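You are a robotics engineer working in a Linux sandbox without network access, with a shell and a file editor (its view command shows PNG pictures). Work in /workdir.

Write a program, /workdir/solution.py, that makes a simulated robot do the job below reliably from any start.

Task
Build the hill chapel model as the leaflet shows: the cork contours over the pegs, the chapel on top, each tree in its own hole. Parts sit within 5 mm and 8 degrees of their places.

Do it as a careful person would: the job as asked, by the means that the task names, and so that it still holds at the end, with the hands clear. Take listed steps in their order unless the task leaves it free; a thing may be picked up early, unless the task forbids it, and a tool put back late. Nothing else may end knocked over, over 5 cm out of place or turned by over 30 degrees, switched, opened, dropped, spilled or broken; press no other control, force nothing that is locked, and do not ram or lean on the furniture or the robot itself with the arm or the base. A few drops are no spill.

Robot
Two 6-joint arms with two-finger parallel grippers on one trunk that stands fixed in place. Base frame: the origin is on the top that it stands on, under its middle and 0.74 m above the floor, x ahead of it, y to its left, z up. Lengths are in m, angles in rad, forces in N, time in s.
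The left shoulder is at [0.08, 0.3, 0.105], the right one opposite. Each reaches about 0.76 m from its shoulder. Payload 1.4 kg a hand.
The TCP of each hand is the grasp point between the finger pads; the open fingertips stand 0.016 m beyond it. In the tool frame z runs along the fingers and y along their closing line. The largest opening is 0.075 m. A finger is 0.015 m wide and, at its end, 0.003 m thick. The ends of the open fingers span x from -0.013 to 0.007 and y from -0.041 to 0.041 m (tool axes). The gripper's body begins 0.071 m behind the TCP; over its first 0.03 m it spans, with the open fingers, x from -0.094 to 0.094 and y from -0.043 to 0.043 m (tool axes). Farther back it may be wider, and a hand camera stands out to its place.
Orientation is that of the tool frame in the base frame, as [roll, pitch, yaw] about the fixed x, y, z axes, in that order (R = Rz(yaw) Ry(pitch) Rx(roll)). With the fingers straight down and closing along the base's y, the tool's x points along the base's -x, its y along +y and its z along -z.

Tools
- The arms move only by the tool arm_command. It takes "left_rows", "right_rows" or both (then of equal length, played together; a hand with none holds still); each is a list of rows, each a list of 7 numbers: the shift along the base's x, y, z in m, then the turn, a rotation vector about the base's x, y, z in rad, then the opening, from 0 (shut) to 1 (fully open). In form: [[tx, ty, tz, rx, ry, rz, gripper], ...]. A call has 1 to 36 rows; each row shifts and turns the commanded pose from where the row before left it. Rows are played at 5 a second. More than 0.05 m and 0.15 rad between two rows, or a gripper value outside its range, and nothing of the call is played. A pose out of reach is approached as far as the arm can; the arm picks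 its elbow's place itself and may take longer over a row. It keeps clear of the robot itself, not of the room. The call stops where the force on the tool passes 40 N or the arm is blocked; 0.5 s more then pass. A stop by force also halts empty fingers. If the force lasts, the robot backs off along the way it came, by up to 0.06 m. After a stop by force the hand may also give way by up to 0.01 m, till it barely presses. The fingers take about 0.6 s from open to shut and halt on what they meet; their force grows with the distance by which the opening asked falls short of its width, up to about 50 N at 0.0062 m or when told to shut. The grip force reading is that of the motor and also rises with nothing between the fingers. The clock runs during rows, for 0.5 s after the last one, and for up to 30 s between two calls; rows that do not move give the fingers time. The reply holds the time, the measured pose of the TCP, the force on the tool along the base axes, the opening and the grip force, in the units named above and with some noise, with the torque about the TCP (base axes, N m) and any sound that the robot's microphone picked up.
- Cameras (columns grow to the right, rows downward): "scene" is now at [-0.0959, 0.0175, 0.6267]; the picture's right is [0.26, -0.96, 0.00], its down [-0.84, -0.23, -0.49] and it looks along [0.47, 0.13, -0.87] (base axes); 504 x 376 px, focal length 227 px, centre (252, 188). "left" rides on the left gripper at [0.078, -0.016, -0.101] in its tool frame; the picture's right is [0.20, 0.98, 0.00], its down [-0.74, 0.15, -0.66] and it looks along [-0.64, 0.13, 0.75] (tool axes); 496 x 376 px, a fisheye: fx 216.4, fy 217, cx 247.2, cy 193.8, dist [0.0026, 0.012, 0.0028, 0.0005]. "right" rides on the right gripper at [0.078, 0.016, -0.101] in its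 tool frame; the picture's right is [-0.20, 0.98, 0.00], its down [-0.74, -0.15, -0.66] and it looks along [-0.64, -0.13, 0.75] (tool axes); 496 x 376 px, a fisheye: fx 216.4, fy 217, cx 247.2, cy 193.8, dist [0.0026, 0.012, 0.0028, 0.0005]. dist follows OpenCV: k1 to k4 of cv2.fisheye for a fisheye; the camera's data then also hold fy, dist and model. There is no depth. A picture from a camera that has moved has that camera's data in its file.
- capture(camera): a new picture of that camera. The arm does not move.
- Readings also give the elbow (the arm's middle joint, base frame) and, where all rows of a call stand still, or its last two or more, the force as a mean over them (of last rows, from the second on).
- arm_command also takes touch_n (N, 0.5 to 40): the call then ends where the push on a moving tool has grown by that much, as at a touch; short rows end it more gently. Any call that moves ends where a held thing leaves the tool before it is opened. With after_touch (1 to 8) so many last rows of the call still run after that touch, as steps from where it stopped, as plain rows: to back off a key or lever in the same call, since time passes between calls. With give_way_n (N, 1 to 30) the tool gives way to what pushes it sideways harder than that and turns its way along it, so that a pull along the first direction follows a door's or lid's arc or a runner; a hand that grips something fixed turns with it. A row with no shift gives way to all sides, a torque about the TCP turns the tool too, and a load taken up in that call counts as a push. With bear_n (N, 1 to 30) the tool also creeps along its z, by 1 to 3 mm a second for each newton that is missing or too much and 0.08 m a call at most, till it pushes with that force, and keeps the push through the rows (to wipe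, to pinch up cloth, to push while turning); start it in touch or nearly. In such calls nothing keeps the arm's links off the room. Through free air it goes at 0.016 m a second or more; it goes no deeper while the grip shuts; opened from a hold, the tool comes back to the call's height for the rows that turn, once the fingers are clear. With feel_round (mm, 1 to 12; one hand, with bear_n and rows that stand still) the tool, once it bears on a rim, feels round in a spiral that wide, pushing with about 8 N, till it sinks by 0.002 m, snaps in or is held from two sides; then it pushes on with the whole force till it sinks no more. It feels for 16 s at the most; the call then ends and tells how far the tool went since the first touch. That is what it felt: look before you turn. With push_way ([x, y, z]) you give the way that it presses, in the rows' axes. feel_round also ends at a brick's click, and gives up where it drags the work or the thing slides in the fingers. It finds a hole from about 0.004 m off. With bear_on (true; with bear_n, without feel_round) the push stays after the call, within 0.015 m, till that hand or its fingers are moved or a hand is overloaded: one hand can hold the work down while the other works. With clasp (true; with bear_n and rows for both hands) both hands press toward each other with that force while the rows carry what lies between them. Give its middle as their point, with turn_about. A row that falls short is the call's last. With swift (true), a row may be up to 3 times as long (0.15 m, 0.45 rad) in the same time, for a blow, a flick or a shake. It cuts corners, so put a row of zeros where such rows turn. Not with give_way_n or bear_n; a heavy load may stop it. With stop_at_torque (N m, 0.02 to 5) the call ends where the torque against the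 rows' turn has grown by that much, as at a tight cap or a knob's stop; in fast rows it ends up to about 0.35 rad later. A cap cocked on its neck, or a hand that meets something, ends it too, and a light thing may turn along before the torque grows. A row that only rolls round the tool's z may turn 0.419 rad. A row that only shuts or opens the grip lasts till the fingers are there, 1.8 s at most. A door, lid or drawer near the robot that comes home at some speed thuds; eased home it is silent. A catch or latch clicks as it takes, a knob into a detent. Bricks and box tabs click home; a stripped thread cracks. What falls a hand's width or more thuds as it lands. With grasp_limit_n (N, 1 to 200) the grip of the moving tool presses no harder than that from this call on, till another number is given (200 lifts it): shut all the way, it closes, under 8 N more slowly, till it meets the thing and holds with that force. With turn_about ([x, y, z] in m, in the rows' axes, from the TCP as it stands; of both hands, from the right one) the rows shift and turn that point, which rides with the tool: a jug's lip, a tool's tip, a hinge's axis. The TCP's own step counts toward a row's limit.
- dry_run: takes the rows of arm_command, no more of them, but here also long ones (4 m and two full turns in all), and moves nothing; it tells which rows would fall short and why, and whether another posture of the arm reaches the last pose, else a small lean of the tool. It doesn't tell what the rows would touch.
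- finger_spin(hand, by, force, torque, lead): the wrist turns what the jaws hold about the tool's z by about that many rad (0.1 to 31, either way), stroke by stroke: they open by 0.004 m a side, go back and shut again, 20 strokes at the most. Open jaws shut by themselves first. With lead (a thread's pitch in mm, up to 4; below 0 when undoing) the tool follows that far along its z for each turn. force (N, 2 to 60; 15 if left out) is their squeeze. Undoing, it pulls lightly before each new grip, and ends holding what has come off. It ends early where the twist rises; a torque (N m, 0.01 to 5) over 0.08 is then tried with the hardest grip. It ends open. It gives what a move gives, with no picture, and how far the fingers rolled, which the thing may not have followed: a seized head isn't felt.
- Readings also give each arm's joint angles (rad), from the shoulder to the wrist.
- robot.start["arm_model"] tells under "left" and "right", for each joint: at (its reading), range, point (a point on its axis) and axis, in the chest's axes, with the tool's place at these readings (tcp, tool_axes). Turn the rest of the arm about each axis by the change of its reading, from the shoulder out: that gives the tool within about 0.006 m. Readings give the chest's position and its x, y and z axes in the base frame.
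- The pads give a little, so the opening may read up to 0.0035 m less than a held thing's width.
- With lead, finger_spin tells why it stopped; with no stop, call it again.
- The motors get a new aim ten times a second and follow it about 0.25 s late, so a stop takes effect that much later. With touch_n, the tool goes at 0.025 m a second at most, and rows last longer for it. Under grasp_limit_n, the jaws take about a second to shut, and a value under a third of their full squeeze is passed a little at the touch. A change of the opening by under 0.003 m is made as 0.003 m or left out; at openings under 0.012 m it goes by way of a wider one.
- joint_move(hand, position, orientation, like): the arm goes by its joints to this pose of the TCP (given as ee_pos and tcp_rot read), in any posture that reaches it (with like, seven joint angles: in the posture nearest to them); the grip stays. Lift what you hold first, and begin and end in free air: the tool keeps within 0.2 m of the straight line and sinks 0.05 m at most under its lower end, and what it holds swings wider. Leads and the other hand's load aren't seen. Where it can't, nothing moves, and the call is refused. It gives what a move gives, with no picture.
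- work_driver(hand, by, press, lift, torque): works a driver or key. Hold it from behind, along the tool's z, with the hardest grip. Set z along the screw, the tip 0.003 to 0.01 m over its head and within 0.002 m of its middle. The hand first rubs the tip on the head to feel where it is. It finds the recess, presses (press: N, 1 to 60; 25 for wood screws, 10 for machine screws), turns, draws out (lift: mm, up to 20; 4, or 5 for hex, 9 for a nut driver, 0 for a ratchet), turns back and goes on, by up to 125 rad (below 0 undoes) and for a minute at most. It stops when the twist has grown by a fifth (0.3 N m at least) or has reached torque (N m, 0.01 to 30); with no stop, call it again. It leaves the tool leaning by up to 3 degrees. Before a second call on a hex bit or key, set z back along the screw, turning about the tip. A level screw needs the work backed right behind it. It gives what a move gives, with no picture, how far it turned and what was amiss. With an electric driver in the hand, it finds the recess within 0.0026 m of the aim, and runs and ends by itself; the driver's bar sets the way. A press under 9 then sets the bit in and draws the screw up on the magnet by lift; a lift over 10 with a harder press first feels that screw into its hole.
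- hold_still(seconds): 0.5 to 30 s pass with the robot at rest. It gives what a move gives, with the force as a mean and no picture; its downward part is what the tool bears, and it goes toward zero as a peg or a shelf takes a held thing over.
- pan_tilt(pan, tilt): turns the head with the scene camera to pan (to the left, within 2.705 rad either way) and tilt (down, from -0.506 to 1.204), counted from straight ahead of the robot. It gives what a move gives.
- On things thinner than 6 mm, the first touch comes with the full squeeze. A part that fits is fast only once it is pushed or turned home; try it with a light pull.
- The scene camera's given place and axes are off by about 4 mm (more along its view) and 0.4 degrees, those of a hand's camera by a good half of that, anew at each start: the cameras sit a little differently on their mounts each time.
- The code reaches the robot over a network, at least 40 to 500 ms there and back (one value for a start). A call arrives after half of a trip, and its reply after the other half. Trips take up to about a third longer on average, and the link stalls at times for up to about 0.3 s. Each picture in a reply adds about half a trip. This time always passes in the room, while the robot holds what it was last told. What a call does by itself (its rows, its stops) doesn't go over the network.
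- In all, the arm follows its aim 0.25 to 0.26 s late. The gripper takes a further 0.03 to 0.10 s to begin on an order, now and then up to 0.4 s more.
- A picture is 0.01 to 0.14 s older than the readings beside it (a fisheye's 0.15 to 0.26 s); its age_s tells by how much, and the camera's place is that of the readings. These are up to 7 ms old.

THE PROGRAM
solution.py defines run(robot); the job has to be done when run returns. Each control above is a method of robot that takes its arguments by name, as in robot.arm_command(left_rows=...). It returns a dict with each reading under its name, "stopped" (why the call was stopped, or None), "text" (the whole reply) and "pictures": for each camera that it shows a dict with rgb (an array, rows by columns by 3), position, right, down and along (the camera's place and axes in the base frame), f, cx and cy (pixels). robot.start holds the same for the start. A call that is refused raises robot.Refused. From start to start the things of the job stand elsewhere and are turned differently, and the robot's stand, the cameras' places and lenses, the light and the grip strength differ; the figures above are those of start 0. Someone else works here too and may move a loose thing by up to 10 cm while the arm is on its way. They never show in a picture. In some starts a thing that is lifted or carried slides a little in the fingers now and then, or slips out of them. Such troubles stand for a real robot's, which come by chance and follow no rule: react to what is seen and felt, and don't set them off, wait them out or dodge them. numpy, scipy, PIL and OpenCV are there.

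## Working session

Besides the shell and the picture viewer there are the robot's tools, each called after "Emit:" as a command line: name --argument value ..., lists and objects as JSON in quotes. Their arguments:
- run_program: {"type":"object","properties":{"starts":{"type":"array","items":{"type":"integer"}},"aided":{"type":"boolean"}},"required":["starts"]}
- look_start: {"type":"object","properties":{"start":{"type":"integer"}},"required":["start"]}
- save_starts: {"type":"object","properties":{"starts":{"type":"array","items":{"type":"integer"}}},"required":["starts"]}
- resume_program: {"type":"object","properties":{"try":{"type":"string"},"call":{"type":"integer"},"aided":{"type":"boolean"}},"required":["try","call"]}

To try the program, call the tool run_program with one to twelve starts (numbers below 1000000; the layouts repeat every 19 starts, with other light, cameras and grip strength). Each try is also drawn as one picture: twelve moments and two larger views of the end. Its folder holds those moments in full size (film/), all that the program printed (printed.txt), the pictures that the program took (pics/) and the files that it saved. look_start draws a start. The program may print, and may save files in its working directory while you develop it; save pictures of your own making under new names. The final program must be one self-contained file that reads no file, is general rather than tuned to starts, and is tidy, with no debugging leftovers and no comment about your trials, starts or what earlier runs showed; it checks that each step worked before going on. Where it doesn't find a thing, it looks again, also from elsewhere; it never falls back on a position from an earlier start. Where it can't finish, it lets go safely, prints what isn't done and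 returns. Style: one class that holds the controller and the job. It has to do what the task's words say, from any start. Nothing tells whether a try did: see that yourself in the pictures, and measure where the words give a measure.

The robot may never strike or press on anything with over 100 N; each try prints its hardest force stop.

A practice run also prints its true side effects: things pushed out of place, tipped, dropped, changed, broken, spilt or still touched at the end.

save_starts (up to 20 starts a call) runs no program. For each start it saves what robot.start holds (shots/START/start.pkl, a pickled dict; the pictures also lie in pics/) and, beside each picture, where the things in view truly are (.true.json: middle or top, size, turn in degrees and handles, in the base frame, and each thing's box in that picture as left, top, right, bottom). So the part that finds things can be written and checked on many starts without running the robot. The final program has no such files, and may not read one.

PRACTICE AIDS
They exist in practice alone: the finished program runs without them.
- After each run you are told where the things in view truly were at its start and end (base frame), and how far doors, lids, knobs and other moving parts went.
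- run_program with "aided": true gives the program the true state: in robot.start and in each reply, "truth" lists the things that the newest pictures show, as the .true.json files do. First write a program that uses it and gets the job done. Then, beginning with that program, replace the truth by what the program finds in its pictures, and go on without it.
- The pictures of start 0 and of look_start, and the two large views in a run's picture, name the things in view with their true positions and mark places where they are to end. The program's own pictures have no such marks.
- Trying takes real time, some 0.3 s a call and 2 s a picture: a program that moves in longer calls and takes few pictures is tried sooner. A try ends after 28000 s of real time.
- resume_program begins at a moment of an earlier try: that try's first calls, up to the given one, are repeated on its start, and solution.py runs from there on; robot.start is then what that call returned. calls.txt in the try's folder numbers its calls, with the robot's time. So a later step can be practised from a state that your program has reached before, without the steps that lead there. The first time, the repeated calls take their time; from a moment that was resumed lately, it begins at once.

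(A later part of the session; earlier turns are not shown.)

```bash
cd /workdir/src; cat c_parts.py d_class.py
```

```text
# ------------------------------------------------------------------------------------------ parts

FOLDS = {"nave": 2, "tower": 4, "spire": 4, "spruce": 24, "birch": 24}
TREES = ("spruce", "birch")
TILTS = np.radians(np.arange(-30, 61, 5))
ALL_TILTS = np.r_[TILTS, np.radians((-90, -75, -60, -50, 65, 70, 80, 90, 105))]
SKEWS = np.radians((0, -10, 10, -20, 20))
TOPPLED = {"nave": [(X, 90), (X, 133), (Y, 90)], "tower": [(X, 90)], "spire": [(X, 109)],
           "spruce": [(Y, 104), (Y, -104)], "birch": [(Y, 76), (Y, -76)]}


def place(base, T, mouth=0.0, **fields):
    """Where a part can be put: its pose on a base (None: the table), and the height above that
    pose at which it first meets its peg or hole."""
    return Record(**fields, base=base, T=T, mouth=mouth)


def stages(board):
    """The leaflet's steps. Each lists its seats, the places on the baseboard for one kind of part."""
    def seat(kind, x, y, z, mouth):
        return place(board, shift(x, y, z), mouth, name=f"{kind} at ({x:.3f}, {y:.3f})", kind=kind, part=None)

    levels = {name: BOARD_TOP + LAYER * number for number, name in enumerate(OUTLINES)}
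    summit = levels["smallest"] + LAYER
    return [*[[seat(name, 0, 0, z, PEG_TOP - z)] for name, z in levels.items()],
            [seat(kind, x, 0, summit, PEG_TOP - summit) for kind, x in (("nave", WIDE_PEG), ("tower", SQUARE_PEG))],
            [seat("spire", SQUARE_PEG, 0, summit + 0.058, 0.008)],
            [seat(kind, x, y, levels[name], LAYER) for name, holes in TREE_HOLES.items() for kind, x, y in holes]]


def likenesses(kind):
    """The turns that leave a part looking the same."""
    return spin(Z, np.linspace(0, 2 * np.pi, FOLDS.get(kind, 1), endpoint=False))


def rests_of(kind):
    """The ways a part can rest with its middle over the origin, the upright one first."""
    turns = np.array([np.eye(4)] + [spin(axis, np.radians(angle)) for axis, angle in TOPPLED.get(kind, [])])
    middles = apply(turns, SHAPES[kind].middle[None])[:, 0]
    return shift(*-middles[:, :2].T, -apply(turns, SHAPES[kind].corners)[..., 2].min(1)) @ turns


def laid_down(kind, T):
    """The pose nearest to T in which a part rests on the table."""
    rests = (rests_of(kind)[:, None] @ likenesses(kind)).reshape(-1, 4, 4)
    rest = rests[(rests[:, 2, :3] @ T[2, :3]).argmax()]
    turn, middle = T[:3, :3] @ rest[:3, :3].T, apply(T, SHAPES[kind].middle[None])[0]
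    return shift(*middle[:2]) @ spin(Z, np.arctan2(turn[1, 0] - turn[0, 1], turn[0, 0] + turn[1, 1])) @ rest


def misfit(kind, T, goal):
    """The step from a goal to a part's pose T, but for turns that don't show."""
    step = min((between(goal @ turn, T) for turn in likenesses(kind)), key=lambda step: norm(step[3:]))
    return step * np.r_[np.ones(5), kind not in TREES]


def pinches(centre, heading, width, play, cost=0.0, pad=None, tilts=ALL_TILTS, roll=0.0):
    """Tool poses, from two sides and at all tilts, that pinch across heading at centre. pad is the
    tool's point that gets there; without it the fingertips go as low as the part's underside allows."""
    found = []
    for turn, tilt in product((heading, heading + np.pi), tilts):
        leaning = spin(Y, -tilt) @ FINGERS_DOWN @ spin(Z, roll)
        if pad is None:
            fingers = apply(leaning, np.vstack([finger.dots for finger in FINGERS.values()]))
            tips = fingers[fingers[:, 2] < fingers[:, 2].min() + 0.008]
            tool = shift(*-(tips.min(0) + tips.max(0))[:2] / 2, 0.002 - tips[:, 2].min()) @ leaning
        else:
            tool = leaning @ shift(*-np.array(pad))
        found.append((shift(*centre) @ spin(Z, turn) @ tool, width, min(play, (FULL_OPENING - width) / 2),
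                      cost + 1.5 * (tilt - 0.25) ** 2))
    return found


def grasp_table(grasps):
    return Record(**dict(zip(("T", "width", "play", "cost"), map(np.array, zip(*grasps)))))


def grasps_of(kind):
    """The ways to hold a part. A contour is pinched between its window and its rim."""
    if kind in OUTLINES:
        piece = SHAPES[kind].pieces[0]
        rim = along(piece.starts, piece.ends, np.full(len(piece.starts), 8))[0]
        places = [(1, 1, 0), (1, -1, 0), (0, -1, 0)] if kind in WINDOWED else [(1, 1, 0), (1, 1, 0.02), (1, 1, 0.036)]
        found = []
        for axis, sign, aside in places:
            strip = rim[abs(rim[:, 1 - axis] - aside) < 0.008, axis] * sign
            inner = WINDOW[axis] / 2 if kind in WINDOWED else strip.min()
            centre, width = np.eye(3)[axis] * sign * (strip.max() + inner) / 2 + aside * X, strip.max() - inner
            cost = 0.5 * (width > 0.062) + 0.2 * (axis == 0) + 20 * aside
            found += pinches(centre, (1 - axis) * np.pi / 2, width, 0.008, cost, tilts=TILTS)
    elif kind == "nave":
        found = [way for heading, width, cost in ((0, 0.033, 0), (np.pi / 2, 0.064, 1))
                 for way in pinches((0, 0, 0.017), heading, width, 0.01, cost, (-0.003, 0, 0.006))]
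    elif kind == "tower":
        found = [way for heading in (0, np.pi / 2) for z, cost in ((0.044, 0), (0.052, 0.3))
                 for way in pinches((0, 0, z), heading, 0.028, 0.01, cost, (-0.002, 0, 0.008))]
    elif kind == "spire":
        found = [way for heading in (0, np.pi / 2) for way in pinches((0, 0, 0), heading, 0.028, 0.01)]
    else:
        z, width = (0.0305, 0.02) if kind == "spruce" else (0.035, 0.022)
        # With the hand leaning back, the crown hides the trunk from the camera.
        found = [pinches((0, 0, z), 0, width, 0.008, 2 * (tilt < 0), (-0.002, 0, 0.0085), [tilt])[0] for tilt in ALL_TILTS]
    return grasp_table(found)


def pick_out(grasps, which):
    return Record(**{key: values[which] for key, values in vars(grasps).items()})


def rise(mouth):
    """How far a part is lifted to be clear of its place."""
    return max(mouth, 0.006) + 0.006


def backed_off(tool, lift, retreat):
    """A tool pose lifted, then drawn back halfway between straight up and along the fingers."""
    return pose(position=np.multiply.outer(lift, Z) + retreat * unit(Z - tool[..., :3, 2])) @ tool


def towed(body, T):
    """Steps of a fingertip in a contour's window, by heading and length, and the poses that they drag it to."""
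    ways, pace = spin(Z, np.radians(np.arange(0, 360, 15)))[:, :3, 0], 0.007
    local = ways @ T[:3, :3]
    contacts, poses = local / abs(local[:, :2] * 2 / WINDOW).max(1)[:, None], [np.repeat(T[None], len(ways), 0)]
    for _ in range(27):
        pivots = apply(poses[-1], contacts[:, None])[:, 0]
        levers = (pivots - apply(poses[-1], body.middle[None])[:, 0]) * (1, 1, 0)
        turns = pace * np.cross(levers, ways)[:, 2] / (1.1 * body.radius ** 2 + (levers ** 2).sum(1))
        poses.append(pose(position=pivots + pace * ways) @ spin(Z, turns) @ pose(position=-pivots) @ poses[-1])
    # The fingertip crosses the window for one pace before it pulls.
    return ways[:, None] * pace * np.arange(4, 29, 3)[:, None], np.stack(poses[3::3], 1)


GRASPS = {kind: grasps_of(kind) for kind in [*OUTLINES, *FOLDS]}
HOOKS = grasp_table([way for heading, roll in product(np.radians(range(0, 180, 15)), np.radians(range(-90, 91, 45)))
                     for way in pinches((0, 0, 0.002), heading, 0, 0, tilts=np.radians((10, 25, 35, 43, 49, 54)), roll=roll)])
PRESSES = grasp_table(pinches((0, 0, LAYER), 0, 0.044, 0, tilts=TILTS))
FLAT = np.array([1, 1, 0, 0, 0, 1])
DRIFT = np.array([0.001, 0.001, 0.001, 0.0015, 0.0015, 0.0015])
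STIFFNESS = np.array([80, 80, 80, 25, 10, 10])
JOLT = np.array([0.004, 0.004, 0.004, 0.06, 0.06, 0.06])
RETREAT, RELEASE = 0.055, 1.0
SCATTER = 0.002
SLIDE = np.array([0.0008, 0.0003, 0.0008, 0.008, 0.03, 0.012])
SNUG = np.array([0.0003, 0.0003, 0.00005, 0.0005, 0.0005, 0.008])
BOUNDS = np.array([0.003, 0.003, 0.0025, 0.06, 0.06, 0.07])


class ChapelBuilder:
    """Sees, plans and moves the two arms to build the model."""

    def __init__(self, robot):
        self.robot, self.state, self.spread = robot, np.zeros(0), np.zeros((0, 0))
        self.arms = [self.new_arm(name) for name in SIDES]
        head = self.new_node("head", None, given_pose(robot.start["pictures"]["scene"]), [0] * 6)
        self.scene = self.new_node("scene", head, np.eye(4), [0.004] * 3 + [0.007] * 3 + [0.3] * 3)
        self.things = {}
        for name in ["baseboard", "leaflet", *OUTLINES, "rack", *RACK_ROW, "tower", "spire", "nave"]:
            kind = name.split()[0]
            self.things[name] = self.new_node(name, None, None, [0] * 6, kind=kind, shape=SHAPES[kind], sure=False, missed=0, sought=0)
        self.board, self.rack = self.things["baseboard"], self.things["rack"]
        self.slots = {name: place(self.rack, shift(x, 0, 0.004), 0.016) for name, x in RACK_ROW.items()}
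        self.stages = stages(self.board)
        self.table, self.bare, self.care = None, None, 1.0
        self.read(robot.start)

    # ------------------------------------------------------------------------------- the estimate

    def new_node(self, name, parent, T, sigmas, **fields):
        """A frame that rides on a parent (None: the table), with its errors in the filter's state."""
        block = slice(len(self.state), len(self.state) + len(sigmas))
        self.state, self.spread = np.pad(self.state, (0, len(sigmas))), np.pad(self.spread, (0, len(sigmas)))
        self.spread[block, block] = np.diag(np.square(sigmas))
        return Record(name=name, parent=parent, T=T, block=block, **fields)

    def new_arm(self, name):
        """Each joint's reading errs by an offset, by sag under load, by play and by a drifting rest."""
        start = self.robot.start
        foot = self.new_node("foot", None, shift(0.06, 0.3 * SIDES[name]), [0.007] * 3 + [0.015] * 3)
        tool = pose(Rotation.from_euler("xyz", start[name + "_tcp_rot"]).as_matrix(), start[name + "_ee_pos"])
        q = joint_angles(inverse(foot.T) @ tool)
        arm = self.new_node(name, foot, None, np.r_[[0.04] * 6, 0, 0.002, 0.003, 0.01, 0.01, 0.01, [0.002] * 6, DRIFT],
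                            side=SIDES[name], q=q, command=q, parked=np.array([q[0], -0.3, 1.12, 1.5, 0, 0]), held=None,
                            grip=FULL_OPENING, play=np.zeros(6), bias=np.zeros(6), friction=np.ones(6), fumbles=[])
        arm.camera = self.new_node(name, arm, inverse(tool) @ given_pose(start["pictures"][name]),
                                   [0.002] * 3 + [0.006] * 3 + [0.5, 0.5, 0.3])
        return arm

    def read(self, reply):
        for arm in self.arms:
            tool = pose(Rotation.from_euler("xyz", reply[arm.name + "_tcp_rot"]).as_matrix(), reply[arm.name + "_ee_pos"])
            self.note_motion(arm, tool)
            arm.opening = reply[arm.name + "_opening"]

    def note_motion(self, arm, tool):
        """Take a new reading of the tool's pose; the drifting part of the error fades as the arm moves."""
        q = joint_angles(inverse(arm.parent.T) @ tool)
        drift = slice(arm.block.stop - 6, arm.block.stop)
        fade = np.exp(-abs(q - arm.q).sum() / 0.4)
        self.state[drift] *= fade
        self.spread[drift] *= fade
        self.spread[:, drift] *= fade
        self.spread[drift, drift] += np.diag((1 - fade ** 2) * DRIFT ** 2)
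        arm.play, arm.q = np.clip(arm.play + (q - arm.q) / 0.004, -1, 1), q
        arm.causes = np.array([np.ones(6), gravity_torques(q), arm.play, np.ones(6)])

    def joint_errors(self, arm, state):
        return (state[arm.block].reshape(4, 6) * arm.causes).sum(0)

    def placement(self, node, state):
        """A node's pose, and the twist that it gets from a change of the state."""
        if node is None:
            return np.eye(4), np.zeros((6, len(state)))
        base, twists = self.placement(node.parent, state)
        if node in self.arms:
            frames = base @ links(node.q + self.joint_errors(node, state))
            twists[:, node.block] = (joint_twists(frames)[:, None] * node.causes).reshape(6, -1)
            return frames[-1], twists
        T = base @ nudged(node.T, state[node.block])
        twists[:, node.block][:, :6] = lever(base[:3, :3], T[:3, 3])
        return T, twists

    def where(self, node):
        return self.placement(node, self.state)[0]

    def put_node(self, node, parent, T, sigmas):
        """Start afresh with a node at pose T on a parent; it is fixed along the axes without doubt."""
        node.parent, node.T, node.sure, node.freedom = parent, T, True, np.greater(sigmas, 0)
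        self.state[node.block] = self.spread[node.block] = self.spread[:, node.block] = 0
        self.loosen(node, sigmas)

    def loosened(self, spread, node, sigmas):
        """The spread with more doubt about an arm's joints or a thing's pose; a held one turns about the pads."""
        spread, last, causes = spread.copy(), slice(node.block.stop - 6, node.block.stop), np.diag(sigmas)
        if node.parent in self.arms:
            causes = lever(np.eye(3), 0.008 * Z - node.T[:3, 3]) @ causes
        spread[last, last] += causes @ causes.T
        return spread

    def loosen(self, node, sigmas):
        self.spread = self.loosened(self.spread, node, sigmas)

    def relative(self, node, parent):
        return inverse(self.where(parent)) @ self.where(node)

    def arm_solids(self, arm, q, opening):
        """Fingers, hand and links for joint readings q."""
        frames = np.moveaxis(self.where(arm.parent) @ links(q + self.joint_errors(arm, self.state)), -3, 0)
        parts = [(FINGERS[side], frames[-1] @ shift(y=side * opening / 2)) for side in FINGERS]
        parts += [(HANDS[arm.side], frames[-1]), *zip(LINK_SHAPES[::-1], frames[3::-1])]
        return [Record(shape=body, T=T) for body, T in parts]

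    def robot_solids(self, without=None, parked=False):
        solids = [solid for arm in self.arms if arm is not without
                  for solid in self.arm_solids(arm, arm.parked if parked else arm.q, arm.opening)]
        return solids + [Record(shape=STAND, T=np.eye(4))]

    def solids(self, things):
        return [Record(shape=thing.shape, T=self.where(thing)) for thing in things]

    def is_mounted(self, thing):
        return any(seat.part is thing for stage in self.stages for seat in stage)

    def sure_things(self):
        return [thing for thing in self.things.values() if thing.sure and getattr(thing.parent, "sure", True)]

    # ------------------------------------------------------------------------------------- seeing

    def fit(self, data, camera, things, spread):
        """The state and spread that a picture leads to, and how well each thing then agrees with it."""
        pic, state, arm = picture(data, self.table), self.state, camera.parent
        focal, centre = pic.focal, pic.centre
        carried = [(thing, thing.shape, np.eye(4)) for thing in things]
        blockers = self.robot_solids(without=arm)
        if arm in self.arms:
            carried += [(arm, FINGERS[side], shift(y=side * arm.opening / 2)) for side in FINGERS]
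            carried += [(arm, HANDS[arm.side], np.eye(4))]
            blockers += self.arm_solids(arm, arm.q, arm.opening)[-2:]
        edged = [item for item in carried if item[1].slack and not (item[0] is arm and arm.held)]
        hiding = [item for item in carried if not item[1].slack or (item[0] is arm and arm.held)]
        for turn in range(9):
            pic.T, camera_twists = self.placement(camera, state)
            lens = state[camera.block][6:]
            pic.centre, pic.focal = centre + lens[:2], focal + lens[2]
            placed = [self.placement(node, state) for node, _, _ in edged]
            targets = [Record(shape=body, T=T @ offset) for (_, body, offset), (T, _) in zip(edged, placed)]
            pic.blockers = blockers + [Record(shape=body, T=self.placement(node, state)[0] @ offset)
                                       for node, body, offset in hiding]
            edges = expected_edges(pic, targets, pic.blockers)
            rows = np.zeros((len(edges.owner), len(state)))
            for number, (_, twists) in enumerate(placed):
                rows[edges.owner == number] = edges.twist[edges.owner == number] @ (twists - camera_twists)
            rows[:, camera.block][:, 6:] = np.c_[edges.across, (edges.across * (edges.pixel - centre) / focal).sum(1)]
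            used = np.flatnonzero(rows.any(0) & (spread.diagonal() > 0))
            rows, prior = rows[:, used], spread[np.ix_(used, used)]
            doubt = np.sqrt(((rows @ prior) * rows).sum(1) + edges.noise ** 2)
            reach = np.maximum(np.minimum(3 * doubt, 30) * 0.65 ** turn, np.maximum(2, 2.5 * edges.noise))
            errors, clarity = seen_edges(pic, edges, reach)
            weights = clarity / (1 + np.bincount(edges.owner)[edges.owner] / 60)
            pull, information, errors = robust_step(rows, errors, weights, edges.noise, reach, prior, (state - self.state)[used])
            state = self.state + spread[:, used] @ pull
            if turn and (reach <= np.maximum(2, 2.5 * edges.noise)).all():
                break
        spread = spread - spread[:, used] @ np.linalg.solve(np.eye(len(used)) + information @ prior, information) @ spread[used]
        owners = [[node is thing or (thing is self.board and self.is_mounted(node)) for node, _, _ in edged] for thing in things]
        found, expected = np.array(agreement(edges, errors, clarity, len(edged))) @ np.reshape(owners, (-1, len(edged))).T
        names = [thing.name for thing in things]
        pic.T, pic.blockers, pic.edges, pic.errors = self.placement(camera, state)[0], pic.blockers + targets[len(things):], edges, errors * np.where(clarity > 0, 1, np.nan)
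        pic.found, pic.expected = dict(zip(names, found)), dict(zip(names, expected))
        pic.share = {name: (pic.found[name] + 1) / (pic.expected[name] + 1) for name in names}
        return Record(pic=pic, state=state, spread=(spread + spread.T) / 2)

    def absorb(self, data, camera, wanted=None):
        """Correct the estimate by a picture. Things that it shows a little off are followed; those
        that it doesn't show where they should be are no longer sure."""
        things, spread = self.sure_things(), self.spread
        best = self.fit(data, camera, things, spread)
        loose = [thing for thing in things if best.pic.expected[thing.name] > 15 and (thing.parent is not self.board or thing is wanted)]
        doubtful = [thing for thing in loose if best.pic.share[thing.name] < 0.5]
        for _ in range(2 if doubtful else 0):
            wider = self.spread
            for thing in doubtful:
                wider = self.loosened(wider, thing, JOLT * thing.freedom)
            trial = self.fit(data, camera, things, wider)
            better = [thing for thing in doubtful if trial.pic.share[thing.name] > max(0.55, best.pic.share[thing.name] + 0.2)]
            if len(better) == len(doubtful):
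                best, spread = trial, wider
            if len(better) in (0, len(doubtful)):
                break
            doubtful = better
        for thing in loose:
            shortfall = 0.35 * best.pic.expected[thing.name] - best.pic.found[thing.name]
            thing.missed = max(thing.missed + shortfall, 0) if best.pic.share[thing.name] < 0.5 else 0
        lost = [thing for thing in loose if thing.missed > (8 if thing is wanted or thing is self.board else 25)]
        for thing in lost:
            thing.sure, thing.missed = thing.parent in lost, 0
        if lost:
            best = self.fit(data, camera, self.sure_things(), spread)
        self.state, self.spread = best.state, best.spread
        return best.pic

    def snap(self, camera):
        """A picture from a camera that has come to rest."""
        for _ in range(3):
            before, data = self.where(camera), self.robot.capture(camera=camera.name)["pictures"][camera.name]
            if camera is not self.scene:
                self.note_motion(camera.parent, given_pose(data) @ inverse(camera.T))
            if norm(between(before, self.where(camera))[:3]) < 0.003:
                break
        return data

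    def look(self, camera, wanted=None):
        return self.absorb(self.snap(camera), camera, wanted)

    def guesses(self, thing, body, pics, others):
        """Where a lost thing may be: each guess has a parent, a pose, its doubt and a bonus for being likely."""
        sigmas = np.array([0.003 + 0.07 * body.radius] * 3 + [0.12] * 3)
        if thing.parent in self.arms:
            pads = self.where(thing.parent) @ shift(z=0.008)
            turns = [*spin(Y, (-0.5, -0.25, 0, 0.25, 0.5)), *spin(Z, (-0.3, 0.3))]
            return [(thing.parent, pads @ shift(x, 0, z) @ turn @ inverse(pads) @ self.where(thing), JOLT, 0)
                    for x, z, turn in product((-0.008, 0, 0.008), (-0.004, 0.006), turns)]
        turns = np.arange(0, 2 * np.pi / FOLDS.get(thing.kind, 1) - 0.01, np.pi / 18)
        allowed = grown(self.table, min(body.radius, 0.08))
        found = [(None, T, sigmas * FLAT, 0) for T in upright_poses(body, turns, pics, allowed, 8)]
        if thing.T is None:
            return found
        last = self.where(thing)
        found.append((thing.parent, last, JOLT * thing.freedom, 0.1))
        if thing.kind in GRASPS:
            near = allowed & (norm(GRID - last[:2, 3], axis=2) < 0.3)
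            fallen = fallen_poses(body, rests_of(thing.kind), pics, relief_of(others), near, 12)
            found += [(None, T, sigmas * (1, 1, 0.3, 0.6, 0.6, 1.5), -0.1) for T in fallen]
            found += [(self.board, self.goal_of(seat) @ shift(z=z), JOLT / 2, -0.1) for seat in self.open_seats()
                      if seat.kind == thing.kind and self.board.sure for z in np.arange(0, seat.mouth, 0.012)]
        return [(parent, T, doubt, bonus - 0.1 * (norm(T[:2, 3] - last[:2, 3]) > 0.15)) for parent, T, doubt, bonus in found]

    def search(self, thing, pics):
        """Look for a thing, with what rides on it, in pictures; true if it is found."""
        riders = [moved(piece, rider.T) for rider in self.things.values() if rider.parent is thing and rider.sure
                  for piece in rider.shape.pieces]
        body = shape(*thing.shape.pieces, *riders, slack=0.0005) if riders else thing.shape
        others = self.solids(self.sure_things())
        pics = [Record(**{**vars(pic), "blockers": pic.blockers + others}) for pic in pics]
        for pic in pics:
            prepare_search(pic, pic.blockers)

        def tried(parent, T, sigmas, bonus):
            T, found, expected = fit_alone(body, T, sigmas, pics)
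            free = parent or all(gap(body, T[None], other.shape, other.T, 0) > -0.0045 for other in others)
            sunk = sum(distance(other.shape, apply(inverse(other.T) @ T, insides(body))) < -0.002 for other in others)
            new = thing.kind not in FOLDS or novelty(body, T[None], pics)[0] > 0.15
            possible = free and new and np.mean(sunk) < 0.15 and apply(T, body.middle[None])[0, 2] > 0.003
            return Record(parent=parent, T=T, sigmas=sigmas, bonus=bonus, score=(found / (expected + 8) + bonus) * possible)

        fits = sorted((tried(*guess) for guess in self.guesses(thing, body, pics, others)), key=lambda fit: -fit.score)
        half_turn = shift(*body.middle) @ spin(Z, np.pi) @ shift(*-body.middle)
        fits += [tried(None, T, fit.sigmas, fit.bonus) for fit in fits[:3] if not fit.parent for T in (fit.T, fit.T @ half_turn)]
        best = max(fits, key=lambda fit: fit.score, default=None)
        if best and best.sigmas[2] and not best.parent:
            flat = tried(None, laid_down(thing.kind, best.T), JOLT * FLAT, best.bonus + 0.1)
            best = flat if flat.score > best.score else best
        if best and best.score > 0.45:
            if self.board.T is not None and not best.parent:
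                best.T = max(best.T @ likenesses(thing.kind), key=lambda turned: turned[:3, 0] @ self.where(self.board)[:3, 0])
            self.put_node(thing, best.parent, inverse(self.where(best.parent)) @ best.T, 0.6 * best.sigmas)
        return thing.sure
```

```bash
cd /workdir/src; cat e_move.py e_plan.py
```

```text
    # ------------------------------------------------------------------------------------- moving

    def readings_for(self, arm, T):
        """The joint readings at which the tool is truly at T."""
        return joint_angles(inverse(self.where(arm.parent)) @ T) - self.joint_errors(arm, self.state)

    def tool_at(self, arm, q):
        return self.where(arm.parent) @ links(q + self.joint_errors(arm, self.state))[..., -1, :, :]

    def hover(self, arm, tool, lift, retreat=RETREAT):
        """The readings for a tool pose that is lifted and drawn back, but kept within easy reach."""
        return bent(self.readings_for(arm, backed_off(tool, lift, retreat)), EASY_ELBOW)

    def drive(self, arm, waypoints, pace=0.012, grip=None, free=True):
        """Go through joint readings, aiming ahead of each joint by its friction, which is learnt
        in free air. True unless the move was stopped."""
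        commands, before, senses = [arm.command], arm.q, np.zeros(6)
        for q in waypoints:
            moving = abs(q - before) > 0.0005
            lead = arm.bias + np.sign(q - before) * moving * arm.friction * friction_lags(q)
            commands += [before + lead] * int(abs(q - before).max() > 0.1) + [q + lead]
            senses, before = np.where(moving, np.sign(q - before), senses), q
        aims = [arm.command]
        for a, b in zip(commands, commands[1:]):
            fine = links(np.linspace(a, b, 9))[:, -1]
            steps = np.array([between(A, B) for A, B in zip(fine, fine[1:])])
            count = 8 * max(norm(steps[:, :3], axis=1).max() / pace, norm(steps[:, 3:], axis=1).max() / 0.13)
            aims += list(np.linspace(a, b, int(count) + 2)[1:])
        aims = np.array(aims + aims[-1:] * (3 if free else 1))
        poses = links(aims)[:, -1]
        arm.grip = arm.grip if grip is None else float(np.clip(grip, 0, FULL_OPENING))
        rows = [[*between(A, B).tolist(), arm.grip / FULL_OPENING] for A, B in zip(poses, poses[1:])]
        for first in range(0, len(rows), 36):
            reply = self.robot.arm_command(**{arm.name + "_rows": rows[first:first + 36]})
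            self.read(reply)
            if "measured" in (reply["stopped"] or ""):
                arm.command = arm.q
                return False
            if "out of reach" in reply["text"]:
                arm.command = arm.q + commands[-1] - before
                return False
            if reply["stopped"]:
                # Other stops leave the aim on the path, as far along as the tool got.
                path = np.linspace(aims[:-1], aims[1:], 20).reshape(-1, 6)
                apart = (links(path)[:, -1] - links(arm.q)[-1]) * (0.1, 0.1, 0.1, 1)
                arm.command = path[norm(apart, axis=(1, 2)).argmin()]
                return False
        arm.command, lags = commands[-1], friction_lags(arm.q)
        surprise = free * abs(senses) * np.clip(arm.command - arm.q - arm.bias - senses * arm.friction * lags, -0.008, 0.008)
        arm.bias += 0.35 * surprise
        arm.friction = np.clip(arm.friction + 0.1 * senses * surprise / lags, 0.6, 1.6)
        return True

    def glide(self, arm, poses, pace=0.016, **options):
        """Move the tool in straight lines through true poses."""
        path = [self.where(arm)]
        for T in poses:
            start, step = path[-1], between(path[-1], T)
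            path += [nudged(start, share * step) for share in np.linspace(0, 1, int(norm(step[:3]) / 0.015) + 2)[1:]]
        return self.drive(arm, bent(self.readings_for(arm, np.array(path[1:]))), pace, **options)

    def settle(self, arm, T, point, weights, tolerance, tries=3, **options):
        """Bring the tool to pose T, as judged at a point in its frame. Each joint that moves stops a
        little at random, so only those move that gain more than that. Gives the error that remains."""
        for attempt in range(tries + 1):
            frames = self.where(arm.parent) @ links(arm.q + self.joint_errors(arm, self.state))
            here = frames[-1] @ shift(*point)
            error = weights * between(here, T @ shift(*point))
            effects = weights[:, None] * (lever(np.eye(3), -here[:3, 3]) @ joint_twists(frames))
            effects = effects * np.array(list(product((0, 1), repeat=6)))[:, None]
            steps = np.linalg.solve(effects.swapaxes(1, 2) @ effects + 2e-5 * np.eye(6), (error @ effects)[..., None])
            risks = ((effects @ steps)[..., 0] - error) ** 2 + ((SCATTER * effects) ** 2).sum(2)
            step = steps[risks.sum(1).argmin(), :, 0]
            if norm(error) < tolerance or attempt == tries or not step.any():
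                break
            if not self.drive(arm, [bent(arm.q + step)], **options):
                return np.inf
        return norm(error)

    def shove(self, arm, T, point, force):
        """Aim the tool at pose T and bear straight down at a point in its frame, then ease off."""
        frames = links(arm.q)
        rise = (lever(np.eye(3), -apply(frames[-1], point[None])[0]) @ joint_twists(frames))[2]
        aim = bent(self.readings_for(arm, T) - force * rise / STIFFNESS)
        if self.drive(arm, [aim], 0.008, free=False):
            self.drive(arm, [arm.q], 0.04, free=False)

    def clearance(self, arm, q, opening, solids, load=None, enough=0.02):
        """How far the arm at readings q stays from things, the table and the robot; bulky parts count
        as nearer. load: a shape and its pose in the tool's frame."""
        moving = self.arm_solids(arm, q, opening)
        pairs = list(zip(moving, self.care * np.array([0, 0, 0.004, 0.008, 0.008, 0.008])))
        if load:
            pairs.append((Record(shape=load[0], T=moving[2].T @ load[1]), 0))
        fixed = solids + self.robot_solids(without=arm, parked=True)
        gaps = np.full(len(q), enough)
        for number, (solid, spare) in enumerate(pairs):
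            gaps = np.minimum(gaps, apply(solid.T, solid.shape.corners)[..., 2].min(-1) - spare)
            for other in fixed + (moving[-2:] if number not in (3, 4, 5) else []):
                spare_too = spare + (0.008 * self.care if other.shape.slack is None else 2 * other.shape.slack)
                gaps = np.minimum(gaps, gap(solid.shape, solid.T, other.shape, other.T, enough + spare_too) - spare_too)
        return gaps

    def obstacles(self, *but):
        return self.solids(thing for thing in self.things.values()
                           if thing.T is not None and thing.parent not in self.arms and thing not in but)

    def load_of(self, arm):
        return arm.held and (arm.held.shape, self.relative(arm.held, arm))

    def raised(self, arm, q, height, tuck):
        """Readings that lift the tool to a height, drawn in by tuck or as far as the arm's length asks."""
        T = links(q)[-1]
        inward = min(tuck, max(0, norm(T[:2, 3]) - 0.22)) + np.linspace(0, 0.3, 31)
        options = joint_angles(shift(-inward * np.cos(q[0]), -inward * np.sin(q[0]), max(0, height - T[2, 3])) @ T)
        return bent(options[np.argmax(options[:, 2] > EASY_ELBOW)])

    def route(self, arm, goal, opening):
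        """Waypoints to the readings goal that pass well over everything, or None."""
        things, load = self.obstacles(), self.load_of(arm)
        top = max([PEG_TOP] + [apply(solid.T, solid.shape.corners)[:, 2].max() for solid in things if solid.shape.radius < 0.2])
        best = (0.0, None)
        for extra, tuck in product((0.06, 0.12, 0.2), (0, 0.07, 0.15)):
            path = [arm.q, *[self.raised(arm, q, top + extra, tuck) for q in (arm.q, goal)], goal]
            if abs(goal - arm.q).max() < 0.35 and (extra, tuck) == (0.06, 0):
                path = [arm.q, goal]
            q = np.vstack([np.linspace(a, b, int(abs(b - a).max() / 0.04) + 2) for a, b in zip(path, path[1:])])
            gaps = self.clearance(arm, q, opening, things, load)
            tools = links(q)[:, -1, :3, 3]
            wanted = np.min([gaps[end] - 0.002 + 0.15 * norm(tools - tools[end], axis=1) for end in (0, -1)], 0)
            margin = (gaps - np.minimum(wanted, 0.018)).min()
            if margin >= 0:
                return path[1:]
            if gaps.min() > best[0]:
                best = (gaps.min(), path[1:])
        return best[1]

    def travel(self, arm, goal, grip=None):
        """Go to the readings goal through free air, with the other arm parked; true on arrival."""
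        if goal is not arm.parked and not all(self.park(other) for other in self.arms if other is not arm):
            return False
        path = self.route(arm, goal, max(arm.opening, grip or 0))
        return path is not None and self.drive(arm, path, 0.04, grip)

    def is_parked(self, arm):
        return abs(arm.q - arm.parked).max() < 0.08

    def park(self, arm):
        return self.is_parked(arm) or self.travel(arm, arm.parked)

    def view(self, arm, target, turn=0.0):
        """Take a picture of a place from well above, with the hand turned so far from facing it."""
        facing = np.arctan2(*(target - self.where(arm.parent)[:3, 3])[1::-1])
        tilt, heading, away = np.array(list(product(np.radians(range(0, 61, 10)), np.radians(range(-90, 91, 15)), (0.17, 0.22, 0.28, 0.35)))).T
        tools = shift(*target) @ spin(Z, facing + heading) @ spin(Y, -tilt) @ FINGERS_DOWN @ shift(z=-away)
        q = self.readings_for(arm, tools)
        costs = abs(heading - turn) + 2 * abs(tilt - 0.4) + 6 * away
        order = [i for i in np.argsort(costs) if leeway(q[i]) > 0.05 and tools[i, 2, 3] > 0.16][:60]
        clear = self.clearance(arm, q[order], FULL_OPENING, self.obstacles(), self.load_of(arm), 0.04) > 0.035 if order else []
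        for i in np.array(order, int)[clear][:3]:
            if self.travel(arm, q[i], None if arm.held else FULL_OPENING):
                return self.look(arm.camera)
        return None

    # ----------------------------------------------------------------------------------- planning

    def strain(self, arm, tools, care=1.0):
        """Readings for tool poses, and what it costs the arm to hold them (infinite beyond its reach)."""
        q = self.readings_for(arm, tools)
        slack = leeway(q)
        costs = 0.04 / np.maximum(slack, 0.01) + 0.1 * (q[..., [1, 4, 5]] ** 2).sum(-1) + np.maximum(1.1 - q[..., 2], 0)
        within = (slack > 0.02 * care * self.care) & (q[..., 2] > LOWEST[2] + 0.1 * np.sqrt(care * self.care))
        return q, np.where(within & (tools[..., 2, 2] < -0.3), costs, np.inf)

    def ways(self, arm, kind, grasps, T, mouth, others, putting, care=1.0):
        """What it costs with each grasp to take a part from pose T or to put it there (infinite if
        the arm can't), and how the part is best turned, by the pads too, or let go above T, for that."""
        body, variants, extras = SHAPES[kind], np.eye(4)[None], np.zeros(1)
        if kind in TREES or (kind in FOLDS and putting):
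            variants = likenesses(kind)
            extras = 3.0 * (kind not in TREES) * (np.arange(len(variants)) > 0)
        elif putting and mouth > 0.025:
            drops = np.arange(0, mouth - 0.02, 0.008)
            variants, extras = shift(z=drops), 12 * drops
        if kind in FOLDS and not putting and not mouth:
            pivot = pose(position=apply(T @ grasps.T, 0.008 * Z[None]).mean(0)[0])
            skews = inverse(T) @ pivot @ spin(Z, SKEWS) @ inverse(pivot) @ T
            variants, extras = (skews[:, None] @ variants).reshape(-1, 4, 4), np.repeat(6 * abs(SKEWS), len(variants))
        variant, number = np.indices((len(variants), len(grasps.T))).reshape(2, -1)
        poses = T @ variants[variant]
        tools, lift = poses @ grasps.T[number], rise(mouth) - putting * variants[variant, 2, 3]
        steps = [backed_off(tools, share * lift, 0) for share in (0, 0.5, 1)]
        steps += [self.tool_at(arm, self.hover(arm, tools, lift, share * RETREAT)) for share in (0.5, 1)]
        q, strains = self.strain(arm, np.array(steps), care)
        costs = grasps.cost[number] + extras[variant] + strains.max(0)
        costs += sum(1.5 * np.exp(-(norm(q[0] - fumble, axis=1) / 0.3) ** 2) for fumble in arm.fumbles)
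        alive, least = np.flatnonzero(np.isfinite(costs)), np.full(len(costs), 0.008)
        opening = grasps.width[number] + grasps.play[number] * (RELEASE if putting else 2)
        for step in (0, 2, 4, 1, 3):
            if not len(alive):
                break
            load = (body, inverse(grasps.T[number[alive]])) if step > 2 else None
            hand = self.arm_solids(arm, q[step, alive], opening[alive])[:3]
            own = [gap(part.shape, part.T, body, poses[alive] if putting else T, 0.008) for part in hand]
            gaps = np.min([self.clearance(arm, q[step, alive], opening[alive], others, load, 0.008), *own], 0)
            least[alive] = np.minimum(least[alive], gaps)
            alive = alive[gaps > 0.0025 * care * self.care - 0.0017]
        if len(alive) and not putting:
            alive = alive[self.clearance(arm, q[0, alive], grasps.width[number[alive]], others, None, 0.001) > 0]
        sights = (backed_off(tools, lift, 0) @ arm.camera.T)[alive, :3, 3] - T[:3, 3] - 0.015 * Z
        hidden = cast(others, T[:3, 3] + 0.015 * Z, unit(sights))[0] < norm(sights, axis=1)
        table = np.full(len(costs), np.inf)
        table[alive] = costs[alive] + 0.002 / (least[alive] + 0.002) + 1.5 * hidden * (kind not in OUTLINES)
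        table = table.reshape(len(variants), -1)
        return table.min(0), variants[table.argmin(0)]

    def options(self, kind, T, mouth, others, putting):
        """The costs of the ways to take or put a part, by arm and grasp."""
        return np.array([self.ways(arm, kind, GRASPS[kind], T, mouth, others, putting)[0] for arm in self.arms])

    def goal_of(self, target):
        return self.where(target.base) @ target.T

    def seat_of(self, thing):
        return next(seat for stage in self.stages for seat in stage if seat.kind == thing.kind and not seat.part)

    def due_before(self, seat):
        """The parts that will be added to the model before a seat's turn comes."""
        earlier = takewhile(lambda stage: seat not in stage, self.stages)
        return [Record(shape=SHAPES[other.kind], T=self.goal_of(other)) for stage in earlier for other in stage if not other.part]

    def loose_parts(self):
        return [thing for thing in self.sure_things() if thing.kind in GRASPS and thing.parent is None]

    def depth_of(self, thing):
        """How far a part has to be lifted to be clear of pegs and out of holes."""
        if thing.parent is self.rack:
            return self.slots[thing.name].mouth
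        heights = apply(self.where(thing), thing.shape.corners)[:, 2]
        if thing.kind in OUTLINES:
            return max(PEG_TOP - heights.min(), 0) if heights.max() > 1.6 * LAYER else 0
        offsets = [(self.relative(thing, self.board)[:3, 3] - seat.T[:3, 3], seat.mouth)
                   for stage in self.stages for seat in stage if seat.kind == thing.kind]
        return max([0] + [mouth - offset[2] for offset, mouth in offsets if norm(offset[:2]) < 0.004])

    def takes(self, thing):
        return self.options(thing.kind, self.where(thing), self.depth_of(thing), self.obstacles(thing), False)

    def choose(self, seats):
        """Which of a step's open seats to fill next, and with which part, so that the others stay easy."""
        kinds = {seat.kind for seat in seats}
        parts = [thing for thing in self.things.values() if thing.kind in kinds and not self.is_mounted(thing)]
        pairings = [order for order in permutations(parts, len(seats)) if all(a.kind == b.kind for a, b in zip(order, seats))]
        if len(seats) == 1 or any(part.T is None for part in parts):
            return pairings[0][0], seats[0]
        takes, costs, standing = {part.name: self.takes(part) for part in parts}, {}, self.obstacles(*parts)
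        for seat in seats:
            filled = [Record(shape=SHAPES[other.kind], T=self.goal_of(other)) for other in seats if other is not seat]
            now, last = [self.options(seat.kind, self.goal_of(seat), seat.mouth, standing + more, True) for more in ([], filled)]
            for part in parts:
                if part.kind == seat.kind:
                    take, relay = takes[part.name], 4 if part.kind not in TREES else 30
                    first, later = [min((take + put).min(), take.min() + put.min() + relay, 40) for put in (now, last)]
                    costs[part.name, seat.name] = (first, min(later, first + 10))
        return min(((sum(costs[part.name, seat.name][seat is not seats[first]] for part, seat in zip(order, seats)),
                     order[first], seats[first]) for order in pairings for first in range(len(seats))),
                   key=lambda choice: choice[0])[1:]

    def room_at(self, thing, poses, others):
        """How far a part at these poses would be from other things."""
        room = np.full(len(poses), 0.03)
        for other in others + self.robot_solids(parked=True):
            free = np.flatnonzero(room > 0)
            room[free] = np.minimum(room[free], gap(thing.shape, poses[free], other.shape, other.T, 0.03))
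        return room

    def resting_places(self, thing, others):
        """Poses for a part on the bare table, and how much room each leaves. A toppled part may stay lying."""
        rests = rests_of(thing.kind)
        rests = rests[:1] if self.is_upright(thing) else rests[thing.kind in TREES:]
        turns = spin(Z, np.arctan2(*self.where(self.board)[1::-1, 0]) + np.radians(np.arange(0, 360, 30)))
        poses = (shift(*GRID[::6, ::6][self.bare[::6, ::6]].T)[:, None, None] @ turns[:, None] @ rests).reshape(-1, 4, 4)
        poses = poses[grown(self.bare, -0.02)[cells_at(apply(poses, thing.shape.corners[::3]))].all(1)]
        room = self.room_at(thing, poses, others)
        return poses[room > 0.012], room[room > 0.012]

    def is_upright(self, thing):
        return thing.parent is self.rack or self.where(thing)[2, 2] > 0.8

    def ease(self, poses, grasps, costs, count):
        """A quick guess of the least cost of a part's poses, given costs by arm and grasp."""
        found = np.full(len(poses), np.inf)
        for arm, row in zip(self.arms, costs):
            some = cheapest(row, count)
            strains = self.strain(arm, poses[:, None] @ grasps.T[some], 4)[1]
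            found = np.minimum(found, (strains + row[some]).min(1, initial=np.inf))
        return found

    def relay(self, thing, seat, grasps, takes, others, waiting=()):
        """Where to set a part down, away from the moves that wait for it, so that it can be taken anew
        and put on its seat: the cost of it all, that pose, and the cost by arm and grasp of getting it there."""
        later = others + self.due_before(seat)
        puts = self.options(thing.kind, self.goal_of(seat), seat.mouth, later, True)
        poses, room = self.resting_places(thing, later)
        count = 24 if self.is_upright(thing) else 120
        guesses = self.ease(poses, grasps, takes, count) + self.ease(poses, GRASPS[thing.kind], puts, count) + 0.02 / room
        guesses += 2 * norm(poses[:, :3, 3] - self.where(thing)[:3, 3], axis=1)
        for move in waiting:
            for T in [self.where(move.thing)] + ([self.where(move.thing) @ move.tow.end] if move.tow else []):
                guesses[norm((poses - T)[:, :3, 3], axis=1) < 0.26] = np.inf
        best = (np.inf, None, takes + np.inf)
        for attempt in range(30):
            if not np.isfinite(guesses).any() or (attempt > 3 and best[1] is not None):
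                break
            T = poses[guesses.argmin()]
            guesses[(norm(poses[:, :3, 3] - T[:3, 3], axis=1) < 0.04) & (poses[:, :3, 0] @ T[:3, 0] > 0.8)] = np.inf
            there = takes + [self.ways(arm, thing.kind, grasps, T, 0, others, True)[0] for arm in self.arms]
            onward = puts + self.options(thing.kind, T, 0, later, False) if np.isfinite(there).any() else there
            if there.min() + onward.min() < best[0]:
                best = (there.min() + onward.min(), T, there)
        return best

    def plan_carry(self, thing, seat, others, waiting):
        """A move that takes a part to its seat, or to a spot on the table on its way; or None."""
        takes, grasps = self.options(thing.kind, self.where(thing), self.depth_of(thing), others, False), GRASPS[thing.kind]
        puts = self.options(thing.kind, self.goal_of(seat), seat.mouth, others, True)
        costs, target = takes + puts + (np.inf if waiting else 0), seat
        if costs.min() > takes.min() + puts.min() + (2.5 if thing.kind not in TREES else 30):
            cost, T, there = self.relay(thing, seat, grasps, takes, others, waiting)
            if cost < costs.min() + 1:
                costs, target = there, place(None, T)
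        if np.isinf(costs.min()):
            return None
        number, grasp = np.unravel_index(costs.argmin(), costs.shape)
        return Record(thing=thing, seat=seat, arm=self.arms[number], grasp=pick_out(grasps, [grasp]), target=target,
                      hardship=takes[number, grasp], tow=None)

    def tow_line(self, arm, thing, starts, step, others):
        """The cost and the first and last hook of the best clear way to drag a contour by a step."""
        T = self.where(thing)
        ends = self.ways(arm, thing.kind, HOOKS, shift(*step) @ T, 0, others, False)[0]
        turns = 3 - np.einsum("aij,bij->ab", HOOKS.T[:, :3, :3], HOOKS.T[:, :3, :3])
        costs = starts[:, None] + ends + np.where(turns < 0.25, 3 * turns, np.inf)
        for first, last in zip(*np.unravel_index(cheapest(costs, 12), costs.shape)):
            line = between(T @ HOOKS.T[first], shift(*step) @ T @ HOOKS.T[last])
            q, strains = self.strain(arm, np.array([nudged(T @ HOOKS.T[first], share * line) for share in np.linspace(0, 1, 8)]))
            if np.isfinite(strains).all() and self.clearance(arm, q, 0, others, None, 0.002).min() > 0:
                return costs[first, last], first, last
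        return np.inf, None, None

    def plan_tow(self, thing, seat, others):
        """A move that drags a contour by its window to where it is easy to pinch; or None."""
        if thing.kind not in WINDOWED or self.depth_of(thing):
            return None
        T, grasps = self.where(thing), GRASPS[thing.kind]
        starts = [self.ways(arm, thing.kind, HOOKS, T, 0, others, False)[0] for arm in self.arms]
        steps, poses = towed(thing.shape, T)
        room = np.minimum.accumulate(self.room_at(thing, poses.reshape(-1, 4, 4), others).reshape(poses.shape[:2]), 1)
        safe = (room > min(0.008, self.room_at(thing, T[None], others)[0])) & self.table[cells_at(apply(poses, thing.shape.corners))].all(-1)
        if np.isinf(starts).all() or not safe.any():
            return None
        steps, poses, extras = steps[safe], poses[safe], 4 * norm(steps[safe], axis=1) + 0.02 / np.maximum(room[safe], 0.001)
        puts = self.options(thing.kind, self.goal_of(seat), seat.mouth, others, True)
        puts = np.minimum(puts, puts.min() + grasps.cost + 4)

        def onward(T):
            return (puts + self.options(thing.kind, T, 0, others, False)).min()

        def remoteness(poses):
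            return np.min([abs(norm((poses - self.where(arm.parent))[..., :2, 3], axis=-1) - 0.4) for arm in self.arms], 0)

        # Failing a place to pinch it, one that is nearer to the middle of an arm's range will do for now.
        makeshifts = np.where(remoteness(poses) < remoteness(T) - 0.01, 12 + 40 * remoteness(poses), np.inf)
        guesses, best = extras + np.minimum(self.ease(poses, grasps, puts, len(grasps.T)), makeshifts), (np.inf, None)
        for index in takewhile(lambda index: guesses[index] + 2 * np.min(starts) < best[0], cheapest(guesses, 120)):
            step, cost = steps[index], onward(poses[index])
            if np.isfinite(cost):
                short = shift(*-0.008 * unit(step)) @ poses[index]
                cost = np.mean([min(onward(short @ spin(Z, turn)), cost + 12) for turn in (-0.1, 0.1)])
            cost = min(cost, makeshifts[index])
            for arm, row in zip(self.arms, starts):
                if cost + extras[index] + 2 * row.min() < best[0]:
                    more, first, last = self.tow_line(arm, thing, row, step, others)
                    if cost + extras[index] + more < best[0]:
                        tow = Record(tool=inverse(T) @ shift(*step) @ T @ HOOKS.T[last], end=inverse(T) @ poses[index])
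                        best = (cost + extras[index] + more,
                                Record(thing=thing, arm=arm, grasp=pick_out(HOOKS, [first]), tow=tow, hardship=cost - 5))
        return best[1]

    def plan(self, thing, seat, waiting=()):
        """The next move that gets a part toward its seat, or out of the way of the moves that wait
        for it; if other parts hinder that, the move of one of them. None if there is no such move."""
        near = [other for other in self.loose_parts() if other is not thing and all(move.thing is not other for move in waiting)]
        near.sort(key=lambda other: norm((self.where(other) - self.where(thing))[:3, 3]))
        best = (np.inf, None)
        for hindering in (some for count in range(4 if len(waiting) < 2 else 1) for some in combinations(near[:3], count)):
            others = self.obstacles(thing, *hindering)
            for planner, arguments in ((self.plan_carry, (others, waiting)), (self.plan_tow, (others,))):
                move = planner(thing, seat, *arguments) if best[0] > 4 + len(hindering) else None
                if move and move.hardship + len(hindering) < best[0]:
                    first = self.plan(hindering[0], self.seat_of(hindering[0]), [*waiting, move]) if hindering else move
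                    best = min(best, (max(first.hardship, move.hardship) + len(hindering), first), key=lambda pair: pair[0]) if first else best
        return best[1]

    def foresee(self):
        """A move that gets a chapel part out from where the hill would shut it in; or None."""
        fixed = self.obstacles(*self.loose_parts())
        for part in self.loose_parts():
            if part.kind in ("nave", "tower", "spire"):
                hill = self.due_before(self.seat_of(part))
                if hill and np.isinf(self.options(part.kind, self.where(part), 0, fixed + hill, False)).all():
                    return self.plan(part, self.seat_of(part), [Record(thing=self.board, tow=None)])
        return None

    def next_move(self, thing, seat):
        """The move to make now, with the usual margins or else with narrow ones; or None."""
        for care in (1.0, 0.3):
            self.care = care
            if move := self.foresee() or self.plan(thing, seat):
                return move
        self.care = 1.0
        return None
```

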